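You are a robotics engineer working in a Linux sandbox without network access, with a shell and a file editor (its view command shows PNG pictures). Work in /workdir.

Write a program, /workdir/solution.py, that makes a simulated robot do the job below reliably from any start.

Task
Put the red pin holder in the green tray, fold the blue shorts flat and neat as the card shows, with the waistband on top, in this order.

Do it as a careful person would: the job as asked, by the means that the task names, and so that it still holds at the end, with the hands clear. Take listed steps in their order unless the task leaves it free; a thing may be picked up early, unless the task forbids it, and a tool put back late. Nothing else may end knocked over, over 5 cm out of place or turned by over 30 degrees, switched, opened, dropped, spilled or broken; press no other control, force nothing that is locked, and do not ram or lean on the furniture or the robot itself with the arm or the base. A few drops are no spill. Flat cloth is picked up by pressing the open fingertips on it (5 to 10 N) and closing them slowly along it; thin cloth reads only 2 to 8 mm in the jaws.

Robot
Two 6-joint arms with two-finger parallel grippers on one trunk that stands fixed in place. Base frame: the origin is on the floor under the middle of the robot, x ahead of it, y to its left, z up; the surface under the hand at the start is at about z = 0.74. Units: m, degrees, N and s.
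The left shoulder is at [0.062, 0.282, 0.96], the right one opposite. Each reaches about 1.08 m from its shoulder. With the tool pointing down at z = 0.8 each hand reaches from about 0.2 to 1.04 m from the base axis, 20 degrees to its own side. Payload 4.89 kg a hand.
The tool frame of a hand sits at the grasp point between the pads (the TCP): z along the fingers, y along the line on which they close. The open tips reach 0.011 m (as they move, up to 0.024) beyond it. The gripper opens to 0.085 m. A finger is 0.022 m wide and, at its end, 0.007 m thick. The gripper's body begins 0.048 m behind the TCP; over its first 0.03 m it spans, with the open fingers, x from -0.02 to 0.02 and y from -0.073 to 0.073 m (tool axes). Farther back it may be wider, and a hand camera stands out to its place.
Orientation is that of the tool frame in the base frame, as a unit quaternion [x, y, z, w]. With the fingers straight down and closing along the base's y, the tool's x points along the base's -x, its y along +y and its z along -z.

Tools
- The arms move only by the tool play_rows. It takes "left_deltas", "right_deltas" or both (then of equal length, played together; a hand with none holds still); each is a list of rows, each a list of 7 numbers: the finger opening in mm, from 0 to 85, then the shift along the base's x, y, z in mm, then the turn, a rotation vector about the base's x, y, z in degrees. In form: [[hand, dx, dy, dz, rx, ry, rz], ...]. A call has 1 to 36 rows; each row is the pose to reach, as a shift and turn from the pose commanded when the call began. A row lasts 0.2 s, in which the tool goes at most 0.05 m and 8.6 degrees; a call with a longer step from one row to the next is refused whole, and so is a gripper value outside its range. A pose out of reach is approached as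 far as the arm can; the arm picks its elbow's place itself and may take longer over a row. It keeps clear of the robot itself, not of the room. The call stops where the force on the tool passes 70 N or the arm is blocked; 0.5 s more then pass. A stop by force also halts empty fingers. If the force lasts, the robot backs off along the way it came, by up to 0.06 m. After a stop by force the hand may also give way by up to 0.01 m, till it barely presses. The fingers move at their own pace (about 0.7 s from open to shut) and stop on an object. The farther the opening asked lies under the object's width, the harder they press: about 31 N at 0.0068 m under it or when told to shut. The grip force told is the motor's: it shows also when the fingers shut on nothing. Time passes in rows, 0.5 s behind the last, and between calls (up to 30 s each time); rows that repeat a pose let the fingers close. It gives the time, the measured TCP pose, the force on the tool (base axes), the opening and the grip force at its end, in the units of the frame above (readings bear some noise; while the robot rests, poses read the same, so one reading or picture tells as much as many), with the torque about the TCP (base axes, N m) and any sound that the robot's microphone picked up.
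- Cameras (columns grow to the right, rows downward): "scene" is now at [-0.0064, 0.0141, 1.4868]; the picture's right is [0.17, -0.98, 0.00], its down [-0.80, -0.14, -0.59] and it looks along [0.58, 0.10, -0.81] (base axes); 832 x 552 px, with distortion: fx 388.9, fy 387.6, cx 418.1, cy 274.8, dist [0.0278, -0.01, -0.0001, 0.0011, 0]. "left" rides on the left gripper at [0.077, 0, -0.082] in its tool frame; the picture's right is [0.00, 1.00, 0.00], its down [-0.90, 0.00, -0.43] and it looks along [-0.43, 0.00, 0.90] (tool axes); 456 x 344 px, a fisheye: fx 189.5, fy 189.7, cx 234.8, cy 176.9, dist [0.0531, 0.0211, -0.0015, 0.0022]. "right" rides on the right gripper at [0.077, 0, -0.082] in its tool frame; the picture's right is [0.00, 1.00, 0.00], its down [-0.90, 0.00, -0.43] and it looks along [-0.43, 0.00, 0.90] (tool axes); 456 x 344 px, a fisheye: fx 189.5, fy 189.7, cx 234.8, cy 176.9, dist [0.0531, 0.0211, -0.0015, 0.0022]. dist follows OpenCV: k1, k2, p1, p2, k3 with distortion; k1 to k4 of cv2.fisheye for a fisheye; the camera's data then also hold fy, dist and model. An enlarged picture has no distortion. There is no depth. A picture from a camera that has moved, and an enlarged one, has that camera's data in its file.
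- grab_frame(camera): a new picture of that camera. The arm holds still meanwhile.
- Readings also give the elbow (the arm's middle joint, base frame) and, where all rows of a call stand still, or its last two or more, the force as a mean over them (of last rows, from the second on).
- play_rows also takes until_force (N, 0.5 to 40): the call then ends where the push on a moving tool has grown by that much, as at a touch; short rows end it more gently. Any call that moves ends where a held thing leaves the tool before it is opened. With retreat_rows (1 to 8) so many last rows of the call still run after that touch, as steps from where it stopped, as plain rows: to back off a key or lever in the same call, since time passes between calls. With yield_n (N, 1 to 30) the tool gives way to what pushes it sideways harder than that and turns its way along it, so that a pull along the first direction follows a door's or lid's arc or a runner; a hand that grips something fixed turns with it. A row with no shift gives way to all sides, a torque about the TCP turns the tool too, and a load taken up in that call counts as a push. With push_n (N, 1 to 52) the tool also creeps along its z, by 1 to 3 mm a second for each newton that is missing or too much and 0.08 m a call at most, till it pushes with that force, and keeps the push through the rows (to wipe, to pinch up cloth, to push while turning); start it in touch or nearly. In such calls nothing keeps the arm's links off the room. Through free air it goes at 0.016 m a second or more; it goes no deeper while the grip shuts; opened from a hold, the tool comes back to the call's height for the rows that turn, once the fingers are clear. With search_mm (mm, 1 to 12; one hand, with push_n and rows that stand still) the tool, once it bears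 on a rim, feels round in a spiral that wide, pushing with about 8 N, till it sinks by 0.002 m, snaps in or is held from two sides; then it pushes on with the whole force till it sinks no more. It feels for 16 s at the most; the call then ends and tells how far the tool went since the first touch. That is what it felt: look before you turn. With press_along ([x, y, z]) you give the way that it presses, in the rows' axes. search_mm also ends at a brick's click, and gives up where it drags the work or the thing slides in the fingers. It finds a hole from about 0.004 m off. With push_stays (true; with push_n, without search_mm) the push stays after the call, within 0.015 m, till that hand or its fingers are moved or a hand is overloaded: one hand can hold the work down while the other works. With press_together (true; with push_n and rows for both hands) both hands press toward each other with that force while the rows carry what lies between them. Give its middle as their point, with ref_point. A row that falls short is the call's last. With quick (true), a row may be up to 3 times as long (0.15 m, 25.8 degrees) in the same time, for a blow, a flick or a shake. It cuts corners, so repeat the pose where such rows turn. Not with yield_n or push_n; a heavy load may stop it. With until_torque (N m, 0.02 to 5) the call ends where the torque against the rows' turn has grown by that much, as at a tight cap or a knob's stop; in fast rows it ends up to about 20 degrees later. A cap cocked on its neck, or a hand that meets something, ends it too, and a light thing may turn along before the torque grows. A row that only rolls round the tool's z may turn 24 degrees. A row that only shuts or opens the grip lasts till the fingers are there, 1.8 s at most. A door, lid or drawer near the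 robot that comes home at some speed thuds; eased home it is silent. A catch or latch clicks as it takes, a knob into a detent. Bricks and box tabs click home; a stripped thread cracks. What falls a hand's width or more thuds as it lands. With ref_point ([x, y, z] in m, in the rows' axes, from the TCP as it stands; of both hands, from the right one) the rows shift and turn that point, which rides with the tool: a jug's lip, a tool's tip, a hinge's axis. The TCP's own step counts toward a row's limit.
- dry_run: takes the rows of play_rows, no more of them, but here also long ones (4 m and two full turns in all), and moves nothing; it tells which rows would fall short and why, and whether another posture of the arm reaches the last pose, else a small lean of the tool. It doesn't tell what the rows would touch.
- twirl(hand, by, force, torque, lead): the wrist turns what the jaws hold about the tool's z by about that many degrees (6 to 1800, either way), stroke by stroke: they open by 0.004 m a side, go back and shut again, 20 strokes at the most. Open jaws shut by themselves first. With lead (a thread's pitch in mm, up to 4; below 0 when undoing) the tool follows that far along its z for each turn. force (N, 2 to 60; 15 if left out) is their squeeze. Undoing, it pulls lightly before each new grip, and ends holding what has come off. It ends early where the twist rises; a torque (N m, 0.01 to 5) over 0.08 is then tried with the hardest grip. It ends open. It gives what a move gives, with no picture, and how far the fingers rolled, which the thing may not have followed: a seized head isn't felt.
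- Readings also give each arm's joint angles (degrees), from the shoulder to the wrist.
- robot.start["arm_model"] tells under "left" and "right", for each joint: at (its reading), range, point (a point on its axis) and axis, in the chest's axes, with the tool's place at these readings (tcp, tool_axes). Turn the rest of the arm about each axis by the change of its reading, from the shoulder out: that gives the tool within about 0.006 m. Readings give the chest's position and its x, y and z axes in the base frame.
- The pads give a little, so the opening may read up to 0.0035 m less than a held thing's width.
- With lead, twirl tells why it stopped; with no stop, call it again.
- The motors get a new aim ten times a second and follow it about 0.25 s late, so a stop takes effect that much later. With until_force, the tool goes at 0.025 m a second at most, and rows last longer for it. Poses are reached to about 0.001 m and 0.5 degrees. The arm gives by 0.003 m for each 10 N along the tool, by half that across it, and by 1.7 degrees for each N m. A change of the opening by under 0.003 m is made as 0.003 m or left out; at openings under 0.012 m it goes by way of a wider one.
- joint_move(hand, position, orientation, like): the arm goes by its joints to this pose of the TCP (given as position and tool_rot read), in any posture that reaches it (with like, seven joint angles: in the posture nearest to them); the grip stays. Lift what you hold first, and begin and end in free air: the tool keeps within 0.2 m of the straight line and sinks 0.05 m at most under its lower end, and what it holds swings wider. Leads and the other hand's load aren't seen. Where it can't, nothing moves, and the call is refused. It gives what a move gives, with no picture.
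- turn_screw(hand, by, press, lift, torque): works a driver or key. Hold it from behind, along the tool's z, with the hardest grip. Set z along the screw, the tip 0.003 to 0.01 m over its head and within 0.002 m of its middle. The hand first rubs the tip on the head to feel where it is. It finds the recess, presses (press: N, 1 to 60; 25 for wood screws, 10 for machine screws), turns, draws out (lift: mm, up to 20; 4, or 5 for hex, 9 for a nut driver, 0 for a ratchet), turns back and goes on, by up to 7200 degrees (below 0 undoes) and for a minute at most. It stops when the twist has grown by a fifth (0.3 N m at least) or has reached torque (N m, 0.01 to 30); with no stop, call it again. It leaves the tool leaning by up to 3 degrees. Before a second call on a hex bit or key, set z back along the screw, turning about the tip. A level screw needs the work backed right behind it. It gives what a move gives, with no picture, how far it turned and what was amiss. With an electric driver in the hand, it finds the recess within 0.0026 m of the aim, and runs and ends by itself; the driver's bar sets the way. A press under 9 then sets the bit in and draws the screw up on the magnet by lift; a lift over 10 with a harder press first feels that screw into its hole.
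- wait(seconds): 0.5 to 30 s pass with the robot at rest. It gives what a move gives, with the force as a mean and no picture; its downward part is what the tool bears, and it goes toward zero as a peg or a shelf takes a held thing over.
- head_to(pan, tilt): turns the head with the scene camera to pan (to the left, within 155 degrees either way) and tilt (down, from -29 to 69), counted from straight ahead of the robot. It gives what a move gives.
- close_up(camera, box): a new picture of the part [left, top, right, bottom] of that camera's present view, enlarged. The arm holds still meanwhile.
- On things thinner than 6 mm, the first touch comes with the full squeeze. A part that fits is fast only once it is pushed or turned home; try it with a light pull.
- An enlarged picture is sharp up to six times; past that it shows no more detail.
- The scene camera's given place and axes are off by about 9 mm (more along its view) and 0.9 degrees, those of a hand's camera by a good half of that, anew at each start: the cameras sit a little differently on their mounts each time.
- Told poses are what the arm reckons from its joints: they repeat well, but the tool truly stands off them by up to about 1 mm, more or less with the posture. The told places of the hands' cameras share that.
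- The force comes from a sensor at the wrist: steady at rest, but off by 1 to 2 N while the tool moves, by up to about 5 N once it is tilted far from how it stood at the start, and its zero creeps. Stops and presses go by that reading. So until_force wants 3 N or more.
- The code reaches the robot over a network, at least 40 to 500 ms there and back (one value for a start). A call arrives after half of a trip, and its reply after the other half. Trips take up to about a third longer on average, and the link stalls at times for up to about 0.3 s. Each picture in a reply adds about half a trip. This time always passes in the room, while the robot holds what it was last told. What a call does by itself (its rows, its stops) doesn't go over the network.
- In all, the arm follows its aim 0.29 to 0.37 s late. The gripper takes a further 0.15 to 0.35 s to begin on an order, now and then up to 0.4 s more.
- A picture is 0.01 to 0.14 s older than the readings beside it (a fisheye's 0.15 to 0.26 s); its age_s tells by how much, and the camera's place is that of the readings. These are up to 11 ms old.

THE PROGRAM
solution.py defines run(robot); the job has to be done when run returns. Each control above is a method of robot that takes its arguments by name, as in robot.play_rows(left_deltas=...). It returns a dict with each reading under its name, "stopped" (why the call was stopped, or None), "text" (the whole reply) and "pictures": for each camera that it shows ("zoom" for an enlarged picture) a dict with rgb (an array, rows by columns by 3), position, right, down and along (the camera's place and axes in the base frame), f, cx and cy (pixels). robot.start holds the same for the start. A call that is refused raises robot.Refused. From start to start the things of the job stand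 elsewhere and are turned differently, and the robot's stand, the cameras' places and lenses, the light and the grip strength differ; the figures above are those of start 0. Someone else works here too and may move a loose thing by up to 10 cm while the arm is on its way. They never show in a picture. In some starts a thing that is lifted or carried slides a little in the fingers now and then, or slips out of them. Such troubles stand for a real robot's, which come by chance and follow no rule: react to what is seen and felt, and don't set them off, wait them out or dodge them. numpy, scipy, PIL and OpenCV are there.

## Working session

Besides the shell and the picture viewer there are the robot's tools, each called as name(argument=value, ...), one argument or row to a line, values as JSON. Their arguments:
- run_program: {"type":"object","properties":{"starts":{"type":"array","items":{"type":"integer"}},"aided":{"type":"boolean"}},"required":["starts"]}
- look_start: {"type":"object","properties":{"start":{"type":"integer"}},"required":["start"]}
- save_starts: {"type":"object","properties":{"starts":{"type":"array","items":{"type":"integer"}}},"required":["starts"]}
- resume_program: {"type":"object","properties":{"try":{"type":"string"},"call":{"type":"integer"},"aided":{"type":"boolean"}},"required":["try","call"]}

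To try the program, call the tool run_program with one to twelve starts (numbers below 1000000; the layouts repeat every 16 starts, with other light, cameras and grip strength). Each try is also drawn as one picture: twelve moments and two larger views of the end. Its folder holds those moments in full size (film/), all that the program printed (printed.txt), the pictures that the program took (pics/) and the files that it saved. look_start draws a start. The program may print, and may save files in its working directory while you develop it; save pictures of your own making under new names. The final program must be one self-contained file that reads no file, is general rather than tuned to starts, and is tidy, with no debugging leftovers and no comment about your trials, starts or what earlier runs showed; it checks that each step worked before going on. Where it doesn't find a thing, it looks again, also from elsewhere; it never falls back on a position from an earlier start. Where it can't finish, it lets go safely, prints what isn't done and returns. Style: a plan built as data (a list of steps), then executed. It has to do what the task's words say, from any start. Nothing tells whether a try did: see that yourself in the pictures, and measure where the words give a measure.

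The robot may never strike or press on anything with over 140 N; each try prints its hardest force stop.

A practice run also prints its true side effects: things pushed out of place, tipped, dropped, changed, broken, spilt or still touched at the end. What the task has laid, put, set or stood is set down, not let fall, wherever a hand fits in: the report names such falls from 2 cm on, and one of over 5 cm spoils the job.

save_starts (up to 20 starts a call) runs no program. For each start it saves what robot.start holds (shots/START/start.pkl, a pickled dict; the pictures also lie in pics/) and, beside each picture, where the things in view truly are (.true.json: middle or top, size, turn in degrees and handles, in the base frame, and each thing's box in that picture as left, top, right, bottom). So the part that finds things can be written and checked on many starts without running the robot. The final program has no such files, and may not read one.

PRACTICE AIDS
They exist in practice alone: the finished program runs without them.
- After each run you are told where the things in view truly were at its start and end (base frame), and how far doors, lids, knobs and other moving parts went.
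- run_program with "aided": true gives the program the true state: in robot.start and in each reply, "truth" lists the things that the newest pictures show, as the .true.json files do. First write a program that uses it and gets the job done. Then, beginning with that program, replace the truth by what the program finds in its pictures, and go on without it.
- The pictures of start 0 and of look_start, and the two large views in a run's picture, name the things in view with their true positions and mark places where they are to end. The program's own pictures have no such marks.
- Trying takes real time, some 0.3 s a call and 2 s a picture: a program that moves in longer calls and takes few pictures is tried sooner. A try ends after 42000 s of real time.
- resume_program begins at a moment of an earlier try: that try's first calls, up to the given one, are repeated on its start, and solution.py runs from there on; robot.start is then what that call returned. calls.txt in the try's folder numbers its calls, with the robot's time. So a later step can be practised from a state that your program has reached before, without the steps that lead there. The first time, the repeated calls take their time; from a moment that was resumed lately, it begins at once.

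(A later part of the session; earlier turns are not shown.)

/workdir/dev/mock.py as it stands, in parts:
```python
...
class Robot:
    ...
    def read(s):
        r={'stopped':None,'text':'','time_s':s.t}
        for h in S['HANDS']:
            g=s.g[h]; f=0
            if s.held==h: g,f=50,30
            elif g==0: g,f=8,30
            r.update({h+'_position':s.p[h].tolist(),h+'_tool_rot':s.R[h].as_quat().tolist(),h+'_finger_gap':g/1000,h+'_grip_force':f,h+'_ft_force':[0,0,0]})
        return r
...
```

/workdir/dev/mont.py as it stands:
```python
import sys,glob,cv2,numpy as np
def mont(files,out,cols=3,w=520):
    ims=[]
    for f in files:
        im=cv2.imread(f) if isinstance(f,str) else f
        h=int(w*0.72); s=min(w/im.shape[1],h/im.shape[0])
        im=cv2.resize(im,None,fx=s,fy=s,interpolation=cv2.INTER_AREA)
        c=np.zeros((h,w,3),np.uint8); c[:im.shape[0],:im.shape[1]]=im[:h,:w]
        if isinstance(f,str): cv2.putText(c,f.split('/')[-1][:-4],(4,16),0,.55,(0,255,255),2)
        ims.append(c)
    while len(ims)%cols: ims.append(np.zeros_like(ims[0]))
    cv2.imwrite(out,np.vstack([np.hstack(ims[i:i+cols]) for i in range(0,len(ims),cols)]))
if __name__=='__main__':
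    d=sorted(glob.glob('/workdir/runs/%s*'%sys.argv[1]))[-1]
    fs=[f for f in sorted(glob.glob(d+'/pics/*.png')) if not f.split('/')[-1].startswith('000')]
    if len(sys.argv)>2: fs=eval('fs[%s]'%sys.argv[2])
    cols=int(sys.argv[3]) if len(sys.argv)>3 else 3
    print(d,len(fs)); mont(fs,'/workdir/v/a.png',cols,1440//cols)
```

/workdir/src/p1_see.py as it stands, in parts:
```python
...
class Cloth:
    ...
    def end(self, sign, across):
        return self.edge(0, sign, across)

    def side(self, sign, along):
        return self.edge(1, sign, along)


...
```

```bash
cd /workdir; cat src/p2_move.py; cat dev/res.py; cat dev/log.py; cat dev/v5.py; cat dev/build.sh
```

```text
# ---------------------------------------------------------------- poses

Pose = namedtuple("Pose", "position turn gap")
OPEN, SHUT = 85, 0


def other(hand):
    return HANDS[hand == "left"]


def tips_at(xy, height, yaw, gap, lean=(0, 0)):
    """Fingertips over xy, their lowest edge `height` above the table, swung by `lean` (degrees toward x and y)."""
    turn = (Rotation.from_rotvec([lean[1], -lean[0], 0], degrees=True)
            * Rotation.from_euler("yz", [180, yaw], degrees=True))
    x, y, z = turn.as_matrix().T
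    tips_beyond_tcp = (np.sqrt(57.2 ** 2 - (gap / 2 - 5.3) ** 2) - 32.6) / 1000
    dip = 0.011 * abs(x[2]) + (gap / 2000 + 0.007) * abs(y[2])
    return Pose(at_height(xy, TABLE_Z + height + dip) - tips_beyond_tcp * z, turn, gap)


def shifted(pose, xy=(0, 0), up=0.0, gap=None):
    return Pose(pose.position + at_height(xy, up), pose.turn, pose.gap if gap is None else gap)


def between(a, b, share):
    swing = Rotation.from_rotvec(share * (b.turn * a.turn.inv()).as_rotvec())
    return Pose(a.position + share * (b.position - a.position), swing * a.turn, b.gap)


def arch(a, b, rise, count):
    """Poses on an arch from a to b, halfway between a gable and a half ellipse, slower at both ends."""
    poses = []
    for time in np.linspace(0, 1, count + 1)[1:]:
        share = time / 2 + (1 - np.cos(np.pi * time)) / 4
        off_centre = min(abs(2 * share - 1), 1)
        poses.append(shifted(between(a, b, share), up=rise * (1 - off_centre + np.sqrt(1 - off_centre ** 2)) / 2))
    return poses


PARKED = {hand: tips_at((0.42, 0.64 * SIDE[hand]), 0.3, 0, OPEN) for hand in HANDS}
WAYS_ASIDE = [(0.06, 0.0, 0.02), (0.06, 0.1, 0.02), (0.03, 0.25, 0.04)]      # back, outward and up


# ---------------------------------------------------------------- what the arms can reach

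def arm_shape(hand, pose):
    """The reach that an arm has to spare at a pose, and balls (middles, radii) that fill its links."""
    side, (x, y, z) = SIDE[hand], pose.turn.as_matrix().T
    shoulder = np.array([0.06, 0.42 * side, 0.96])
    wrist = pose.position - 0.242 * z
    span = (wrist - shoulder)[:2]
    pan = np.arctan2(span[1], span[0]) + side * np.arcsin(min(1, 0.127 / np.linalg.norm(span)))
    ahead = np.array([np.cos(pan), np.sin(pan), 0])
    inward = side * np.cross(ahead, UP)
    last_link = side * unit(np.cross(inward, z))
    knuckle = wrist - 0.1 * last_link
    forearm_end = knuckle - 0.127 * inward
    out, high = (forearm_end - shoulder) @ ahead, forearm_end[2] - shoulder[2]
    stretch = np.hypot(out, high)
    raised = np.arctan2(high, out) + np.arccos(min(1, (0.425 ** 2 + stretch ** 2 - 0.392 ** 2) / (0.85 * stretch)))
    elbow = shoulder + 0.425 * (np.cos(raised) * ahead + np.sin(raised) * UP)
    links = [(shoulder + 0.138 * inward, elbow + 0.138 * inward, 0.06),
             (elbow - 0.03 * inward, elbow + 0.15 * inward, 0.065),
             (elbow, forearm_end, 0.045),
             (forearm_end - 0.03 * inward, knuckle, 0.045),
             (knuckle - 0.04 * last_link, wrist, 0.045),
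             (wrist - 0.04 * z, wrist + 0.15 * z, 0.045),
             (wrist + 0.16 * z, wrist + 0.16 * z + 0.08 * x, 0.028),
             (wrist + 0.19 * z - 0.03 * y, wrist + 0.19 * z + 0.03 * y, 0.025)]
    shares = np.linspace(0, 1, 12)[:, None]
    return (0.817 - stretch, np.concatenate([a + shares * (b - a) for a, b, _ in links]),
            np.repeat([radius for _, _, radius in links], len(shares)))


def margin(poses):
    """The least of both arms' spare reach and of the room between them."""
    (spare_a, balls_a, radii_a), (spare_b, balls_b, radii_b) = (arm_shape(hand, poses[hand]) for hand in HANDS)
    return min(spare_a, spare_b, (cdist(balls_a, balls_b) - radii_a[:, None] - radii_b).min())


def feasible(paths):
    """Whether the hands can follow these paths together; one without a path stays parked."""
    return all(margin({**PARKED, **dict(zip(paths, poses))}) > 0.009 for poses in zip(*paths.values()))


# ---------------------------------------------------------------- moving

class Arms:
    """Both arms, moved through lists of poses."""

    def __init__(self, robot):
        self.robot, self.reading = robot, robot.start
        self.asked_gap = {hand: min(OPEN, self.gap(hand)) for hand in HANDS}

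    def pose(self, hand):
        return Pose(np.array(self.reading[hand + "_position"]),
                    Rotation.from_quat(self.reading[hand + "_tool_rot"]), self.asked_gap[hand])

    def gap(self, hand):
        return 1000 * self.reading[hand + "_finger_gap"]

    def holds(self, hand):
        return self.gap(hand) > self.asked_gap[hand] + 1.2

    def thickness_held(self, hand):
        """The opening, plus what cloth gives under the first few newtons of the grip."""
        return self.gap(hand) + min(self.reading[hand + "_grip_force"], 12) / 10

    def play(self, rows, **options):
        """Play one pose a row, in as many calls as that takes; tell why it stopped, if it did."""
        count = len(next(iter(rows.values())))
        for part in np.array_split(np.arange(count), -(-count // 36)):
            deltas = {}
            for hand, poses in rows.items():
                now = self.pose(hand)
                deltas[hand + "_deltas"] = [
                    [float(pose.gap), *(1000 * (pose.position - now.position)).tolist(),
                     *(pose.turn * now.turn.inv()).as_rotvec(degrees=True).tolist()]
                    for pose in (poses[i] for i in part)]
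            self.reading = self.robot.play_rows(**deltas, **options)
            self.asked_gap.update({hand: poses[part[-1]].gap for hand, poses in rows.items()})
            if self.reading["stopped"]:
                return self.reading["stopped"]
        return None

    def rows_through(self, paths, speed):
        """Cut paths of equally many poses into rows that the hands play in step."""
        rows, last = {hand: [] for hand in paths}, {hand: self.pose(hand) for hand in paths}
        for poses in zip(*paths.values()):
            goal = dict(zip(paths, poses))
            count = max(max(np.linalg.norm(goal[hand].position - last[hand].position) / (0.2 * speed),
                            np.degrees((goal[hand].turn * last[hand].turn.inv()).magnitude()) / 7.8) for hand in paths)
            count = max(1, int(np.ceil(count)))
            for hand in paths:
                rows[hand] += [between(last[hand], goal[hand], (i + 1) / count) for i in range(count)]
            last = goal
        return rows

    def move(self, paths, speed=0.22, **options):
        """Follow the paths to their ends, or raise Trouble."""
        stopped = self.play(self.rows_through(paths, speed), **options)
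        if stopped:
            raise Trouble(f"a move was stopped ({stopped})")
        for hand, poses in paths.items():
            if np.linalg.norm((self.pose(hand).position - poses[-1].position)[:2]) > 0.012:
                raise Trouble(f"the {hand} hand fell short of its goal")

    def feel_down(self, goals):
        """Sink slowly to the goals, or till something is touched twice at one height; tell whether it was."""
        for attempt in range(4):
            heights = [self.pose(hand).position[2] for hand in goals]
            if not self.play(self.rows_through({hand: [goal] for hand, goal in goals.items()}, 0.025), until_force=8):
                return False
            now = [self.pose(hand).position[2] for hand in goals]
            if all(z < goal.position[2] + 0.009 for z, goal in zip(now, goals.values())):
                return False
            if attempt and np.allclose(heights, now, atol=0.003):
                break
        return True

    def travel(self, goals):
        """Go through free air, together or with one hand making way, whichever keeps the arms apart."""
        start = {hand: self.pose(hand) for hand in HANDS}
        end = {**start, **goals}
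        routes = [[start, end]] + [[start, {**start, hand: end[hand]}, end] for hand in HANDS]
        for hand, (back, out, up) in itertools.product(HANDS, WAYS_ASIDE):
            aside = shifted(end[hand], (-back, out * SIDE[hand]), up)
            routes.append([start, {**end, hand: aside}, end])
            routes.append([start, {**start, hand: aside}, {**end, hand: aside}, end])

        def room(route):
            return min(margin({hand: between(a[hand], b[hand], share) for hand in HANDS})
                       for a, b in zip(route, route[1:]) for share in np.linspace(0.1, 1, 10))

        enough = min(0.015, margin(start), margin(end)) - 0.002
        route = next((route for route in routes if room(route) > enough), None) or max(routes, key=room)
        self.move({hand: [stage[hand] for stage in route[1:]] for hand in HANDS})

    def let_go(self):
        """Set down whatever is held, open the fingers and lift them clear of the table."""
        holding = [hand for hand in HANDS if self.holds(hand)]
        if holding:
            self.feel_down({hand: shifted(self.pose(hand), up=TABLE_Z + 0.024 - self.pose(hand).position[2])
                            for hand in holding})
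        paths = {}
        for hand in HANDS:
            opened = shifted(self.pose(hand), gap=min(OPEN, self.gap(hand) + 20))
            paths[hand] = [opened, shifted(opened, up=max(0, TABLE_Z + 0.09 - opened.position[2]))]
        self.play(self.rows_through(paths, 0.1))
"""Per step: misalignment of true corners in the shorts' frame (mm)."""
import sys,glob,json,numpy as np
pre=sys.argv[1]; want=sys.argv[2].split(',') if len(sys.argv)>2 else ['lay','fold','turn','press']
for d in sorted(glob.glob('/workdir/runs/%s*'%pre),key=lambda s:int(s.split('start')[-1])):
    try: recs=[json.loads(l) for l in open(d+'/steps.jsonl')]
    except FileNotFoundError: continue
    for r in recs:
        k=r['step'].split()[0]
        if k not in want or not r.get('truth') or not r.get('open_side'): continue
        t=r['truth']; c=np.array(t['own_corners']); a=np.radians(r['angle']); u=np.array([np.cos(a),np.sin(a)]); v=np.array([-u[1],u[0]])*r['open_side']
        L=np.c_[c[:,:2]@u,c[:,:2]@v,c[:,2]-.74]*1000
        hb,ht,wt,wb=(0,1,2,3) if r['open_side']>0 else (1,0,3,2)
        f=lambda x:'(%+3.0f,%+3.0f)'%tuple(x[:2])
        s='%-6s %-5s side%+d ang%+5.1f hem%s waist%s z h%2.0f,%2.0f w%2.0f,%2.0f top %2.0f'%(d.split('start')[-1],k,r['open_side'],r['angle'],f(L[ht]-L[hb]),f(L[wt]-L[wb]),L[hb,2],L[ht,2],L[wb,2],L[wt,2],(t['top_z']-.74)*1000)
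        if k!='lay': s+=' hem-waist %+3.0f'%((L[ht,0]+L[hb,0]-L[wt,0]-L[wb,0])/2)
        print(s,'seen %.0fx%.0f'%(r['width']*1000,r['length']*1000),'true',t.get('size'),'t%.0f'%r['time'])


# ======== dev logging
import os, re, sys, time as _time, json
_m = re.search(r'start(\d+)', os.getcwd()); START = int(_m.group(1)) if _m else 0
_T0 = _time.time()
def LOG(*a):
    with open('log.txt', 'a') as f: print(*a, file=f)
_JOB = []
_init = Job.__init__
def _init2(self, robot):
    _init(self, robot); _JOB.append(self)
Job.__init__ = _init2
_TRUTH = {}
def _note(reply):
    for t in reply.get('truth', []):
        if t['name'] == 'blue shorts': _TRUTH['shorts'] = t
        elif 'centre' in t: _TRUTH[t['name']] = t
def _stack():
    f, names = sys._getframe(2), []
    while f:
        n = f.f_code.co_name
        if not n.startswith(('_', '<')) and n not in ('run', 'carry_out', 'main', 'play'): names.append(n)
        f = f.f_back
    return names[::-1]
def _zoom(job, c, half=0.17):
    pic = job.robot.start['pictures']['scene']
    pts = np.array([[c[0]+a*half, c[1]+b*half, z] for a in (-1, 1) for b in (-1, 1) for z in (0.74, 0.8)])
    d = pts-pic['position']; uv = np.stack([d@pic['right'], d@pic['down']], 1)/(d@pic['along'])[:, None]*pic['f']+[pic['cx'], pic['cy']]
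    lo = np.maximum(uv.min(0), 0); hi = np.minimum(uv.max(0), [831, 551])
    _note(job.robot.close_up(camera='scene', box=[int(lo[0]), int(lo[1]), int(hi[0]), int(hi[1])]))
_play = Arms.play
ZOOM_AFTER = ()
def _play2(self, rows, **options):
    out = _play(self, rows, **options); r = self.reading; _note(r); names = _stack()
    extra = [l for l in r['text'].split('\n') if not l.startswith(('time_s', 'left_', 'right_', 'chest', 'head pan', 'left joints', 'right joints'))]
    LOG('%s t=%.1f real %.0f' % ('>'.join(names), r['time_s'], _time.time()-_T0), *['| %s %s F%s g%.1f/%.0f' % (h[0], r[h+'_position'], r[h+'_ft_force'], r[h+'_finger_gap']*1000, r[h+'_grip_force']) for h in rows], extra or '')
    t = _TRUTH.get('shorts')
    if t and t != _TRUTH.get('last'):
        _TRUTH['last'] = t; LOG('    T', t['own_corners'], 'neck', t['neck'], 'top', t['top_z'])
    if any(n in names for n in ZOOM_AFTER) and _JOB[0].shorts is not None:
        _zoom(_JOB[0], np.mean([self.pose(h).position[:2] for h in HANDS], 0), 0.2)
    return out
Arms.play = _play2
_look = Job.look
def _look2(self, *cameras):
    views = []
    for camera in cameras:
        reply = self.robot.grab_frame(camera=camera); _note(reply)
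        views.append(View(camera, reply['pictures'][camera], self.errors[camera], camera in HANDS and self.arms.gap(camera) > 75))
    return views
Job.look = _look2
_drift = drift
def drift(*a):
    s = _drift(*a); LOG('    drift', s.round(3)); return s
_best = best_leg_fold
def best_leg_fold(s):
    c = _best(s); LOG('    leg fold', c); return c
_measure = Job.measure_shorts
def _measure2(self, near, angle, thickness):
    s = _measure(self, near, angle, thickness)
    LOG('    seen: middle', s.middle.round(3), 'angle %.1f width %.3f length %.3f area %.4f' % (s.frame.angle, s.width, s.length, s.area))
    return s
Job.measure_shorts = _measure2
_carry_out = carry_out
def carry_out(step, job):
    LOG('==', step.name)
    try: _carry_out(step, job)
    finally:
        t = _TRUTH.get('shorts')
        rec = dict(step=step.name, truth=t, time=job.arms.reading['time_s'], real=_time.time()-_T0)
        if job.shorts is not None:
            s = job.shorts
            rec.update(outline=s.outline.round(4).tolist(), origin=s.frame.origin.tolist(), angle=float(s.frame.angle), width=s.width, length=s.length, open_side=job.open_side, errors={k: v.tolist() for k, v in job.errors.items()})
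            LOG('    state: hem', job.spread.frame.origin.round(3), '%.1f' % job.spread.frame.angle, 'edge', job.table_edge, 'pin', job.pin_holder, 'true', _TRUTH.get('red pin holder', {}).get('centre'), 'tray', job.tray and job.tray.middle, 'true', _TRUTH.get('green tray', {}).get('centre'))
        with open('steps.jsonl', 'a') as f: print(json.dumps(rec), file=f)
_run = run
def run(robot):
    _note(robot.start); _run(robot)
    if _JOB[0].shorts is not None: _zoom(_JOB[0], _JOB[0].shorts.middle, 0.14)
    print('real %.0f s' % (_time.time()-_T0))
def _top(job, what):
    _zoom(job, job.shorts.middle, 0.13); t = _TRUTH['shorts']
    LOG('    pat', what, 'z', [round(1000 * (q[2] - .74)) for q in t['own_corners'][2:]], 'neck', round(1000 * (t['neck'][2] - .74)), 'top', round(1000 * (t['top_z'] - .74)))
_press = press_flat
def press_flat(job):
    _top(job, 'before'); _press(job); _top(job, 'after')
    shorts, frame, spine_side = job.shorts, job.shorts.frame, -job.open_side
    hand = HANDS[int(shorts.middle[1] < 0)]
    spine = shorts.side(spine_side, shorts.centre[0]) - 0.014 * spine_side
    loose = shorts.side(-spine_side, shorts.low[0] + 0.025) + 0.018 * spine_side
    groups = {'waist2': [(shorts.end(1, a) - 0.012, a) for a in np.linspace(spine - 0.108 * spine_side, spine - 0.015 * spine_side, 4)],
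              'fold2': [(shorts.end(-1, a) + 0.035, a) for a in np.linspace(loose + 0.015 * spine_side, spine - 0.015 * spine_side, 6)],
              'spine2': [(a, spine - 0.02 * spine_side) for a in np.linspace(shorts.low[0] + 0.06, shorts.high[0] - 0.04, 4)]}
    names = list(groups); names = names[START % 3:] + names[:START % 3]
    for name in names:
        path = pats((tips_at(frame.point(*spot), 0.002, frame.angle, 10) for spot in groups[name]), 10)
        job.arms.travel({**PARKED, hand: shifted(path[0], up=0.02)})
        job.arms.move({hand: path + [shifted(path[-1], (0, .05 * SIDE[hand]), 0.08)]}, speed=0.12); _top(job, name)
PLAN[-1] = PLAN[-1]._replace(action=press_flat, tries=1)
#!/bin/bash
cd /workdir; cat src/p1_see.py src/p2_move.py src/p3_job.py "$@" > solution.py; python3 -c "import ast;ast.parse(open('solution.py').read())" && wc -l solution.py
```

```bash
cd /workdir; cat dev/zooms.py; ls runs/014_start149 runs/014_start149/film
```

```text
"""zooms.py RUN starts idx : montage of the idx-th zoom pictures of each start."""
import sys,glob; from mont import mont
run,starts,idx=int(sys.argv[1]),sys.argv[2].split(','),[int(i) for i in sys.argv[3].split(',')]
kind=sys.argv[4] if len(sys.argv)>4 else 'zoom'
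fs=[]
for s in starts:
    z=sorted(glob.glob('/workdir/runs/%03d_start%s/pics/*_%s.png'%(run,s,kind))); fs+=[z[max(-len(z),min(i,len(z)-1))] for i in idx]
c=int(sys.argv[5]) if len(sys.argv)>5 else len(idx); mont(fs,'/workdir/v/a.png',c,1500//c)
runs/014_start149:
calls.txt
film
film.png
log.txt
pics
printed.txt
solution.py
steps.jsonl

runs/014_start149/film:
00_0s.png
01_15s.png
02_26s.png
03_37s.png
04_46s.png
05_59s.png
06_71s.png
07_88s.png
08_113s.png
09_147s.png
10_164s.png
11_190s.png
```

```bash
cd /workdir/dev; python3 zooms.py 14 146,147,148,149,151,153,154,155,156,157,158,159 -1 zoom 4; ls /workdir/v; cat ../start0/pics/000_scene.json | head -40; ls ../start0 ../start0/pics
```

```text
a.png
m0.png
m1.png
m2.png
m3.png
{"position": [-0.0064, 0.0141, 1.4868], "right": [0.1744, -0.9847, 0.0], "down": [-0.795, -0.1408, -0.5901], "along": [0.581, 0.1029, -0.8073], "f": 388.9, "cx": 418.1, "cy": 274.8, "fy": 387.6, "dist": [0.0278, -0.01, -0.0001, 0.0011, 0], "model": "radial", "age_s": 0.052}../start0:
pics

../start0/pics:
000_left.json
000_left.png
000_right.json
000_right.png
000_scene.json
000_scene.png
```

View /workdir/v/a.png

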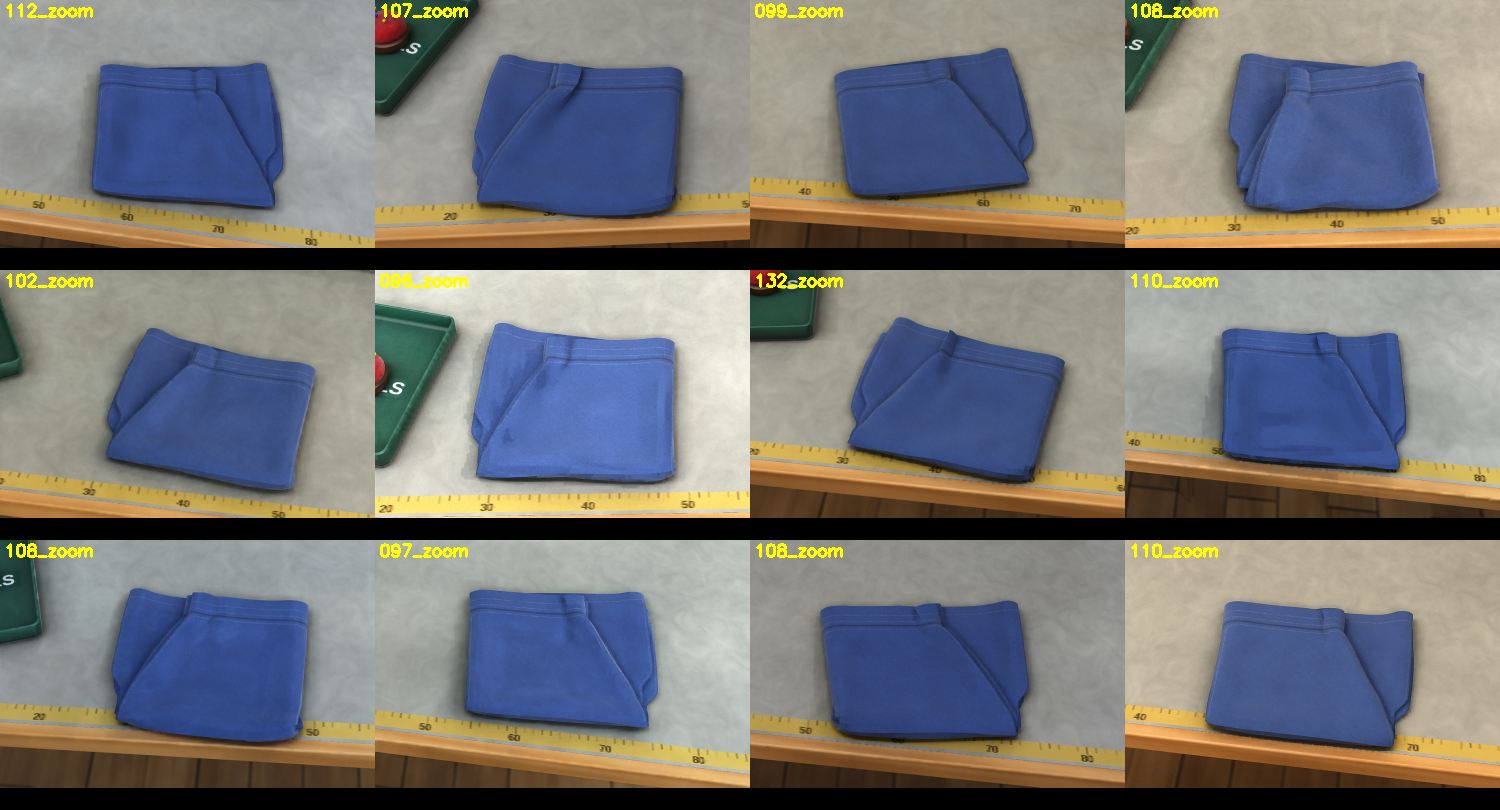

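```bash
cd /workdir; ls runs/014_start149/pics | head -20; ls pics | head; ls shots | head -30; cat shots/0/*.true.json 2>/dev/null | head -c 2500
```

```text
000_left.json
000_left.png
000_right.json
000_right.png
000_scene.json
000_scene.png
003_scene.json
003_scene.png
004_left.json
004_left.png
005_right.json
005_right.png
007_left.json
007_left.png
008_right.json
008_right.png
011_right.json
011_right.png
012_scene.json
012_scene.png
0
1
10
11
12
13
14
15
2
3
4
5
6
7
8
9
```

View /workdir/runs/014_start154/film.png

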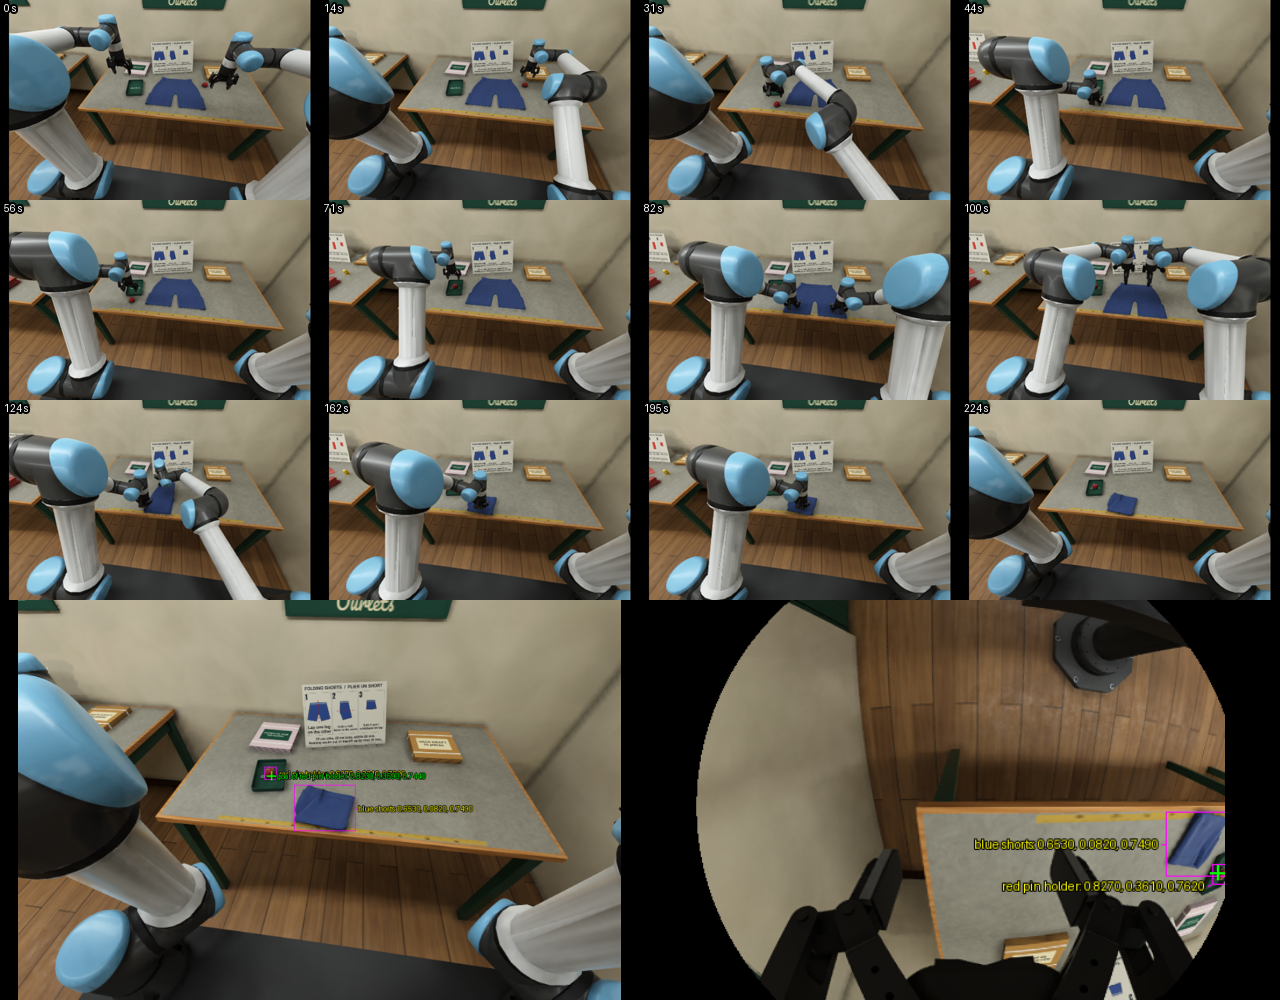

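```bash
cd /workdir; ls runs | head -30; ls runs/001*/pics runs/002*/pics 2>/dev/null | head -40; ls shots/0 shots/0/pics 2>/dev/null; ls pics | head
```

```text
002_start0
003_start0
004_start0
005_start0
006_start0
007_start10
007_start14
007_start2
007_start3
007_start4
007_start5
008_start5
009_start0
009_start1
009_start10
009_start12
009_start14
009_start15
009_start2
009_start3
009_start4
009_start5
009_start7
009_start8
010_start0
010_start1
010_start11
010_start17
010_start2
010_start22
runs/002_start0/pics:
000_left.json
000_left.png
000_right.json
000_right.png
000_scene.json
000_scene.png
001_zoom.json
001_zoom.png
002_zoom.json
002_zoom.png
003_zoom.json
003_zoom.png
006_left.json
006_left.png
shots/0:
pics
start.pkl

shots/0/pics:
000_left.json
000_left.png
000_left.true.json
000_right.json
000_right.png
000_right.true.json
000_scene.json
000_scene.png
000_scene.true.json
```

```bash
cd /workdir/dev; python3 -c "
from mont import mont
mont(['/workdir/runs/002_start0/pics/00%d_zoom.png'%i for i in (1,2,3)],'/workdir/v/a.png',2,800)"; cat ../shots/0/pics/000_scene.true.json
```

```text
{"time_s": 0.0, "things": [{"name": "red pin holder", "centre": [0.605, -0.266, 0.758], "size": [0.05, 0.05, 0.036], "yaw": -45.0, "tilt": 0, "foot_top_z": [0.74, 0.776], "box": [578, 260, 603, 283]}, {"name": "green tray", "top": [0.486, 0.463, 0.744], "size": [0.13, 0.19], "yaw": -79.0}, {"name": "blue shorts", "centre": [0.547, 0.08, 0.743], "corners": [[0.729, 0.224, 0.752], [0.366, 0.32, 0.748], [0.365, -0.16, 0.748], [0.729, -0.068, 0.748]], "top_z": 0.759, "own_corners": [[0.366, 0.32, 0.748], [0.365, -0.16, 0.748], [0.729, -0.068, 0.748], [0.729, 0.224, 0.752]], "lies_open": 1.0, "neck": [0.73, 0.08, 0.742], "box": [315, 206, 543, 360]}, {"name": "green tray", "centre":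 [0.486, 0.463, 0.752], "size": [0.14, 0.2, 0.025], "yaw": -79.0, "tilt": 0, "foot_top_z": [0.74, 0.765], "box": [232, 231, 311, 304]}, {"name": "folding card", "centre": [0.881, 0.085, 0.873], "size": [0.42, 0.193, 0.265], "yaw": -89.0, "tilt": 0, "foot_top_z": [0.74, 1.005], "box": [375, 69, 558, 212]}, {"name": "paper bag pack", "centre": [0.935, -0.31, 0.755], "size": [0.22, 0.24, 0.03], "yaw": -88.0, "tilt": 0, "foot_top_z": [0.74, 0.77], "box": [555, 145, 653, 219]}]}
```

View /workdir/v/a.png

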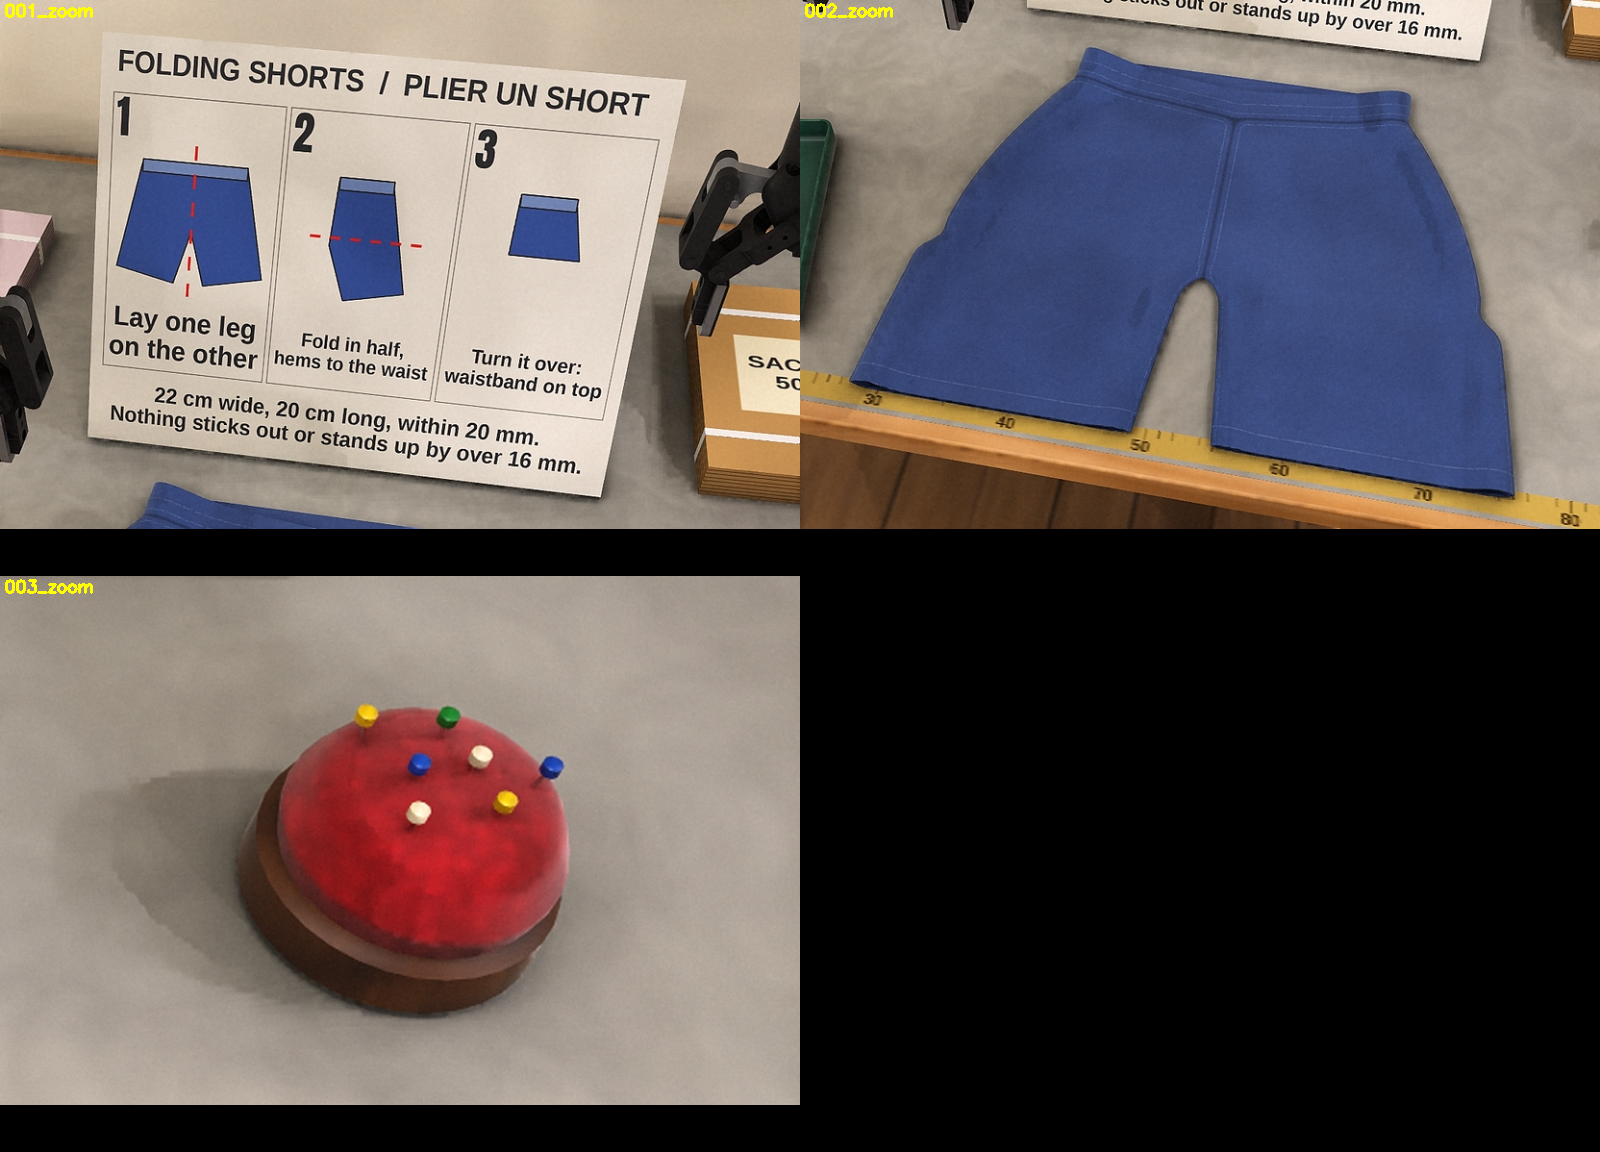

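```bash
cd /workdir; cat > dev/corner.py <<'E'
import sys,glob,json,numpy as np
sys.path.insert(0,'/workdir')
src=''.join(open('/workdir/src/'+f).read() for f in ('p1_see.py','p2_move.py','p3_job.py')); G={}; exec(src,G)
for d in sorted(glob.glob('/workdir/runs/%s*'%sys.argv[1]),key=lambda s:int(s.split('start')[-1])):
    recs=[json.loads(l) for l in open(d+'/steps.jsonl')]
    r=[r for r in recs if r['step'].startswith('fold')]
    if not r: continue
    r=r[0]; t=r['truth']; o=r['open_side']; s=G['Cloth'](np.array(r['outline']),G['Frame'](np.array(r['origin']),r['angle']))
    c=np.array(t['own_corners']); hb,ht,wt,wb=(0,1,2,3) if o>0 else (1,0,3,2)
    loc=lambda p:np.array([(p[:2]-s.frame.origin)@s.frame.along,(p[:2]-s.frame.origin)@s.frame.across])
    spine=s.side(-o,s.centre[0]); spine_far=s.side(-o,s.high[0]-.035)
    T,B,N=loc(c[wt]),loc(c[wb]),loc(np.array(t['neck']))
    e=lambda a:s.end(1,spine+o*a)
    print(d[-3:],'spine far %+.0f'%(1000*(spine_far-spine)*o),'top corner across %.0f along-end %+.0f -end(.03) %+.0f | low across %.0f along-end %+.0f | neck across %.0f along %+.0f | ends'%(1000*(T[1]-spine)*o,1000*(T[0]-s.end(1,T[1])),1000*(T[0]-e(.03)),1000*(B[1]-spine)*o,1000*(B[0]-s.end(1,B[1])),1000*(N[1]-spine)*o,1000*(N[0]-e(.03))),[round(1000*(e(a)-e(.03))) for a in (.015,.06,.1,.14,.18,.2)],'ang %.1f'%r['angle'])
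E
python3 dev/corner.py 014; grep -v "^    T" runs/014_start149/log.txt | sed -n '/== lay/,/== press/p' | cut -c1-260
```

```text
146 spine far +3 top corner across 137 along-end -24 -end(.03) -19 | low across 143 along-end -15 | neck across 5 along -2 | ends [0, 0, 4, 5, 6, 9] ang 7.5
147 spine far +2 top corner across 129 along-end -19 -end(.03) -19 | low across 143 along-end -11 | neck across 3 along -1 | ends [1, -5, -2, 1, 4, 6] ang -9.3
148 spine far +0 top corner across 131 along-end -22 -end(.03) -19 | low across 143 along-end -17 | neck across -0 along -10 | ends [-2, 2, 3, 3, 2, 5] ang 12.2
149 spine far -5 top corner across 142 along-end -37 -end(.03) -34 | low across 142 along-end -16 | neck across 13 along -8 | ends [-2, -5, 1, 4, 9, 10] ang -4.8
151 spine far +2 top corner across 136 along-end -23 -end(.03) -22 | low across 148 along-end -14 | neck across 8 along -4 | ends [0, -4, 0, 1, 4, 6] ang -9.9
153 spine far +1 top corner across 138 along-end -25 -end(.03) -25 | low across 148 along-end -16 | neck across 8 along -7 | ends [-1, -6, -3, 1, 4, 8] ang -6.3
154 spine far +3 top corner across 131 along-end -24 -end(.03) -19 | low across 143 along-end -16 | neck across 4 along -1 | ends [0, 2, 5, 6, 6, 8] ang -13.4
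155 spine far +1 top corner across 133 along-end -13 -end(.03) -12 | low across 132 along-end +1 | neck across 3 along -2 | ends [0, 0, 0, 0, 0, 2] ang 4.5
156 spine far +1 top corner across 133 along-end -6 -end(.03) -13 | low across 146 along-end +1 | neck across 1 along -2 | ends [1, -4, -6, -7, -4, -2] ang -3.7
157 spine far +2 top corner across 131 along-end -23 -end(.03) -17 | low across 143 along-end -16 | neck across 1 along -3 | ends [0, 2, 5, 6, 7, 9] ang 5.3
158 spine far -3 top corner across 123 along-end -12 -end(.03) -13 | low across 137 along-end -1 | neck across -6 along -8 | ends [-6, 0, 0, 0, 0, 1] ang 7.2
159 spine far -1 top corner across 132 along-end -14 -end(.03) -12 | low across 133 along-end -0 | neck across 1 along -3 | ends [0, 0, 0, 2, 2, 4] ang 2.1
== lay one leg on the other
    leg fold (-1, 20, 20, 20)
    leg fold (-1, 20, 20, 20)
lay_leg_on_leg>pinch>travel>move t=71.2 real 332 | l [0.5611, -0.3298, 0.8094] F[0.8, 0.9, -0.2] g44.4/0 | r [0.889, -0.2397, 0.8097] F[1.5, -0.3, 0.0] g44.4/0 
    drift [-0.008  0.   ]
lay_leg_on_leg>pinch>move t=73.2 real 342 | r [0.8891, -0.2393, 0.7745] F[1.8, -0.2, 0.3] g44.4/0 | l [0.5614, -0.3298, 0.7749] F[0.2, 0.8, -0.1] g44.4/0 
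lay_leg_on_leg>pinch>rub t=76.8 real 426 | r [0.8884, -0.219, 0.7685] F[0.5, -2.7, 6.2] g5.6/5 | l [0.561, -0.3094, 0.7677] F[0.3, -1.1, 6.8] g2.8/15 
lay_leg_on_leg>carry_cloth>move t=82.4 real 578 | r [0.8923, -0.0002, 0.7764] F[0.3, 0.1, 2.0] g5.6/5 | l [0.5737, 0.0874, 0.7718] F[2.5, -1.0, 3.6] g2.8/15 
lay_leg_on_leg t=88.4 real 698 | r [0.8922, 0.0269, 0.8064] F[1.6, 0.0, -0.3] g3.2/0 | l [0.5735, 0.1145, 0.8019] F[0.4, 0.3, 0.2] g3.5/0 
lay_leg_on_leg>measure_shorts>look_down_on>travel>move t=91.6 real 707 | l [0.7364, 0.073, 0.9314] F[0.1, -0.5, 0.0] g85.1/0 | r [0.736, -0.0872, 0.9312] F[0.1, 0.2, -0.1] g85.1/0 
    seen: middle [0.743 0.013] angle -0.3 width 0.234 length 0.373 area 0.0695
    state: hem [ 0.551 -0.106] -0.2 edge 0.5475 pin [0.83600587 0.26364217] true [0.835, 0.261, 0.762] tray [0.83529198 0.26203069] true [0.83, 0.261, 0.752]
== fold the hems to the waist and turn the waistband up
fold_in_half>pinch>travel>move t=93.6 real 714 | l [0.7433, 0.0814, 0.8036] F[0.1, -0.3, 0.3] g68.3/0 | r [0.7369, -0.0814, 0.8037] F[-0.2, -0.2, 0.4] g68.3/0 
    drift [0.008 0.   ]
fold_in_half>pinch>move t=95.5 real 734 | l [0.7424, 0.0817, 0.769] F[0.0, -0.4, 1.0] g68.3/0 | r [0.737, -0.0815, 0.769] F[0.0, -0.2, 0.4] g68.3/0 
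fold_in_half>pinch>rub t=105.5 real 1128 | l [0.7452, 0.0808, 0.7681] F[0.1, 0.2, 6.0] g8.4/10 | r [0.7393, -0.0809, 0.7687] F[-1.4, -0.4, 8.4] g8.8/33 
fold_in_half>carry_cloth>move t=108.9 real 1224 | l [0.866, 0.0773, 0.9467] F[0.7, -1.2, -1.2] g8.0/9 | r [0.8608, -0.0867, 0.9462] F[0.9, 1.2, -0.8] g8.4/31 
fold_in_half>carry_cloth>move t=112.8 real 1329 | l [0.6108, 0.087, 0.7771] F[0.6, -0.7, -0.4] g8.0/9 | r [0.6047, -0.0763, 0.7776] F[3.4, 0.9, 0.5] g8.0/30 
fold_in_half>move t=115.7 real 1383 | l [0.5512, 0.0879, 0.829] F[0.5, 0.1, -0.5] g19.9/0 | r [0.5452, -0.0749, 0.8288] F[2.5, -0.1, -0.5] g19.9/0 
fold_in_half>measure_shorts>look_down_on>travel>move t=117.3 real 1389 | l [0.6878, 0.0948, 0.9315] F[0.4, -0.4, 0.4] g85.1/0 | r [0.6828, -0.0646, 0.9316] F[-0.5, 0.0, -0.5] g84.7/0 
    seen: middle [0.679 0.003] angle -4.8 width 0.222 length 0.215 area 0.0413
    state: hem [ 0.551 -0.106] -0.2 edge 0.5475 pin [0.83600587 0.26364217] true [0.835, 0.261, 0.762] tray [0.83529198 0.26203069] true [0.83, 0.261, 0.752]
== press the shorts flat, to the card's size
```

```bash
cd /workdir; grep -n "class Cloth" -A75 src/p1_see.py; grep -n "def square_angle" -A16 src/p1_see.py
```

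```text
328:class Cloth:
329-    """An outline of the shorts, spread or folded, in their own frame."""
330-
331-    def __init__(self, outline, frame):
332-        self.outline, self.frame = outline, frame
333-        self.points = frame.local(outline)
334-        self.low, self.high = np.percentile(self.points, [1, 99], axis=0)
335-        self.length, self.width = self.high - self.low
336-        self.centre = (self.low + self.high) / 2
337-        self.middle = frame.point(*self.centre)
338-        self.area = area(outline)
339-
340-    def edge(self, axis, sign, at):
341-        """How far the cloth reaches along an axis (0 or 1), where the other coordinate is `at`."""
342-        band = self.points[abs(self.points[:, 1 - axis] - at) < 0.008, axis]
343-        if not len(band):
344-            raise Trouble("the shorts have no edge where one should be")
345-        return np.median(band[sign * band > (sign * band).max() - 0.008])
346-
347-    def end(self, sign, across):
348-        return self.edge(0, sign, across)
349-
350-    def side(self, sign, along):
351-        return self.edge(1, sign, along)
352-
353-
354-def spread_shorts(outline):
355-    """Spread shorts in a frame whose origin lies between the hems; the gap between the legs tells which end."""
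356-    hull = cv2.convexHull(np.float32(outline))[:, 0].astype(float)
357-    crotch = max(outline[::3], key=lambda point: depth_inside(hull, point))
358-    mouth = [p for p in outline if np.linalg.norm(p - crotch) < 0.1]
359-    frame = Frame(crotch, heading(middle(outline) - np.mean(mouth, axis=0)))
360-    for band in (0.04, 0.012):
361-        local = frame.local(outline)
362-        ends = local[(abs(local[:, 1]) > 0.06) & (abs(local[:, 1]) < 0.2) & (local[:, 0] < -0.03)]
363-        hems = np.concatenate([leg[leg[:, 0] < leg[:, 0].min() + band]
364-                               for leg in (ends[ends[:, 1] > 0], ends[ends[:, 1] < 0]) if len(leg)] or [ends])
365-        if len(hems) < 50:
366-            raise Trouble("the shorts do not lie spread out")
367-        frame = Frame(crotch, frame.angle - np.degrees(np.arctan(np.polyfit(hems[:, 1], hems[:, 0], 1)[0])))
368-    cloth = Cloth(outline, frame)
369-    return Cloth(outline, Frame(frame.point(cloth.low[0], cloth.centre[1]), frame.angle))
320:def square_angle(outline, angle):
321-    """The direction, near the given one, in which the two ends of the cloth face."""
322-    for spread in (20, 8):
323-        off = (heading(normals(outline, 12).T) - angle + 90) % 180 - 90
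324-        angle += np.median(off[abs(off) < spread]) if (abs(off) < spread).any() else 0
325-    return angle
326-
327-
328-class Cloth:
329-    """An outline of the shorts, spread or folded, in their own frame."""
330-
331-    def __init__(self, outline, frame):
332-        self.outline, self.frame = outline, frame
333-        self.points = frame.local(outline)
334-        self.low, self.high = np.percentile(self.points, [1, 99], axis=0)
335-        self.length, self.width = self.high - self.low
336-        self.centre = (self.low + self.high) / 2
```

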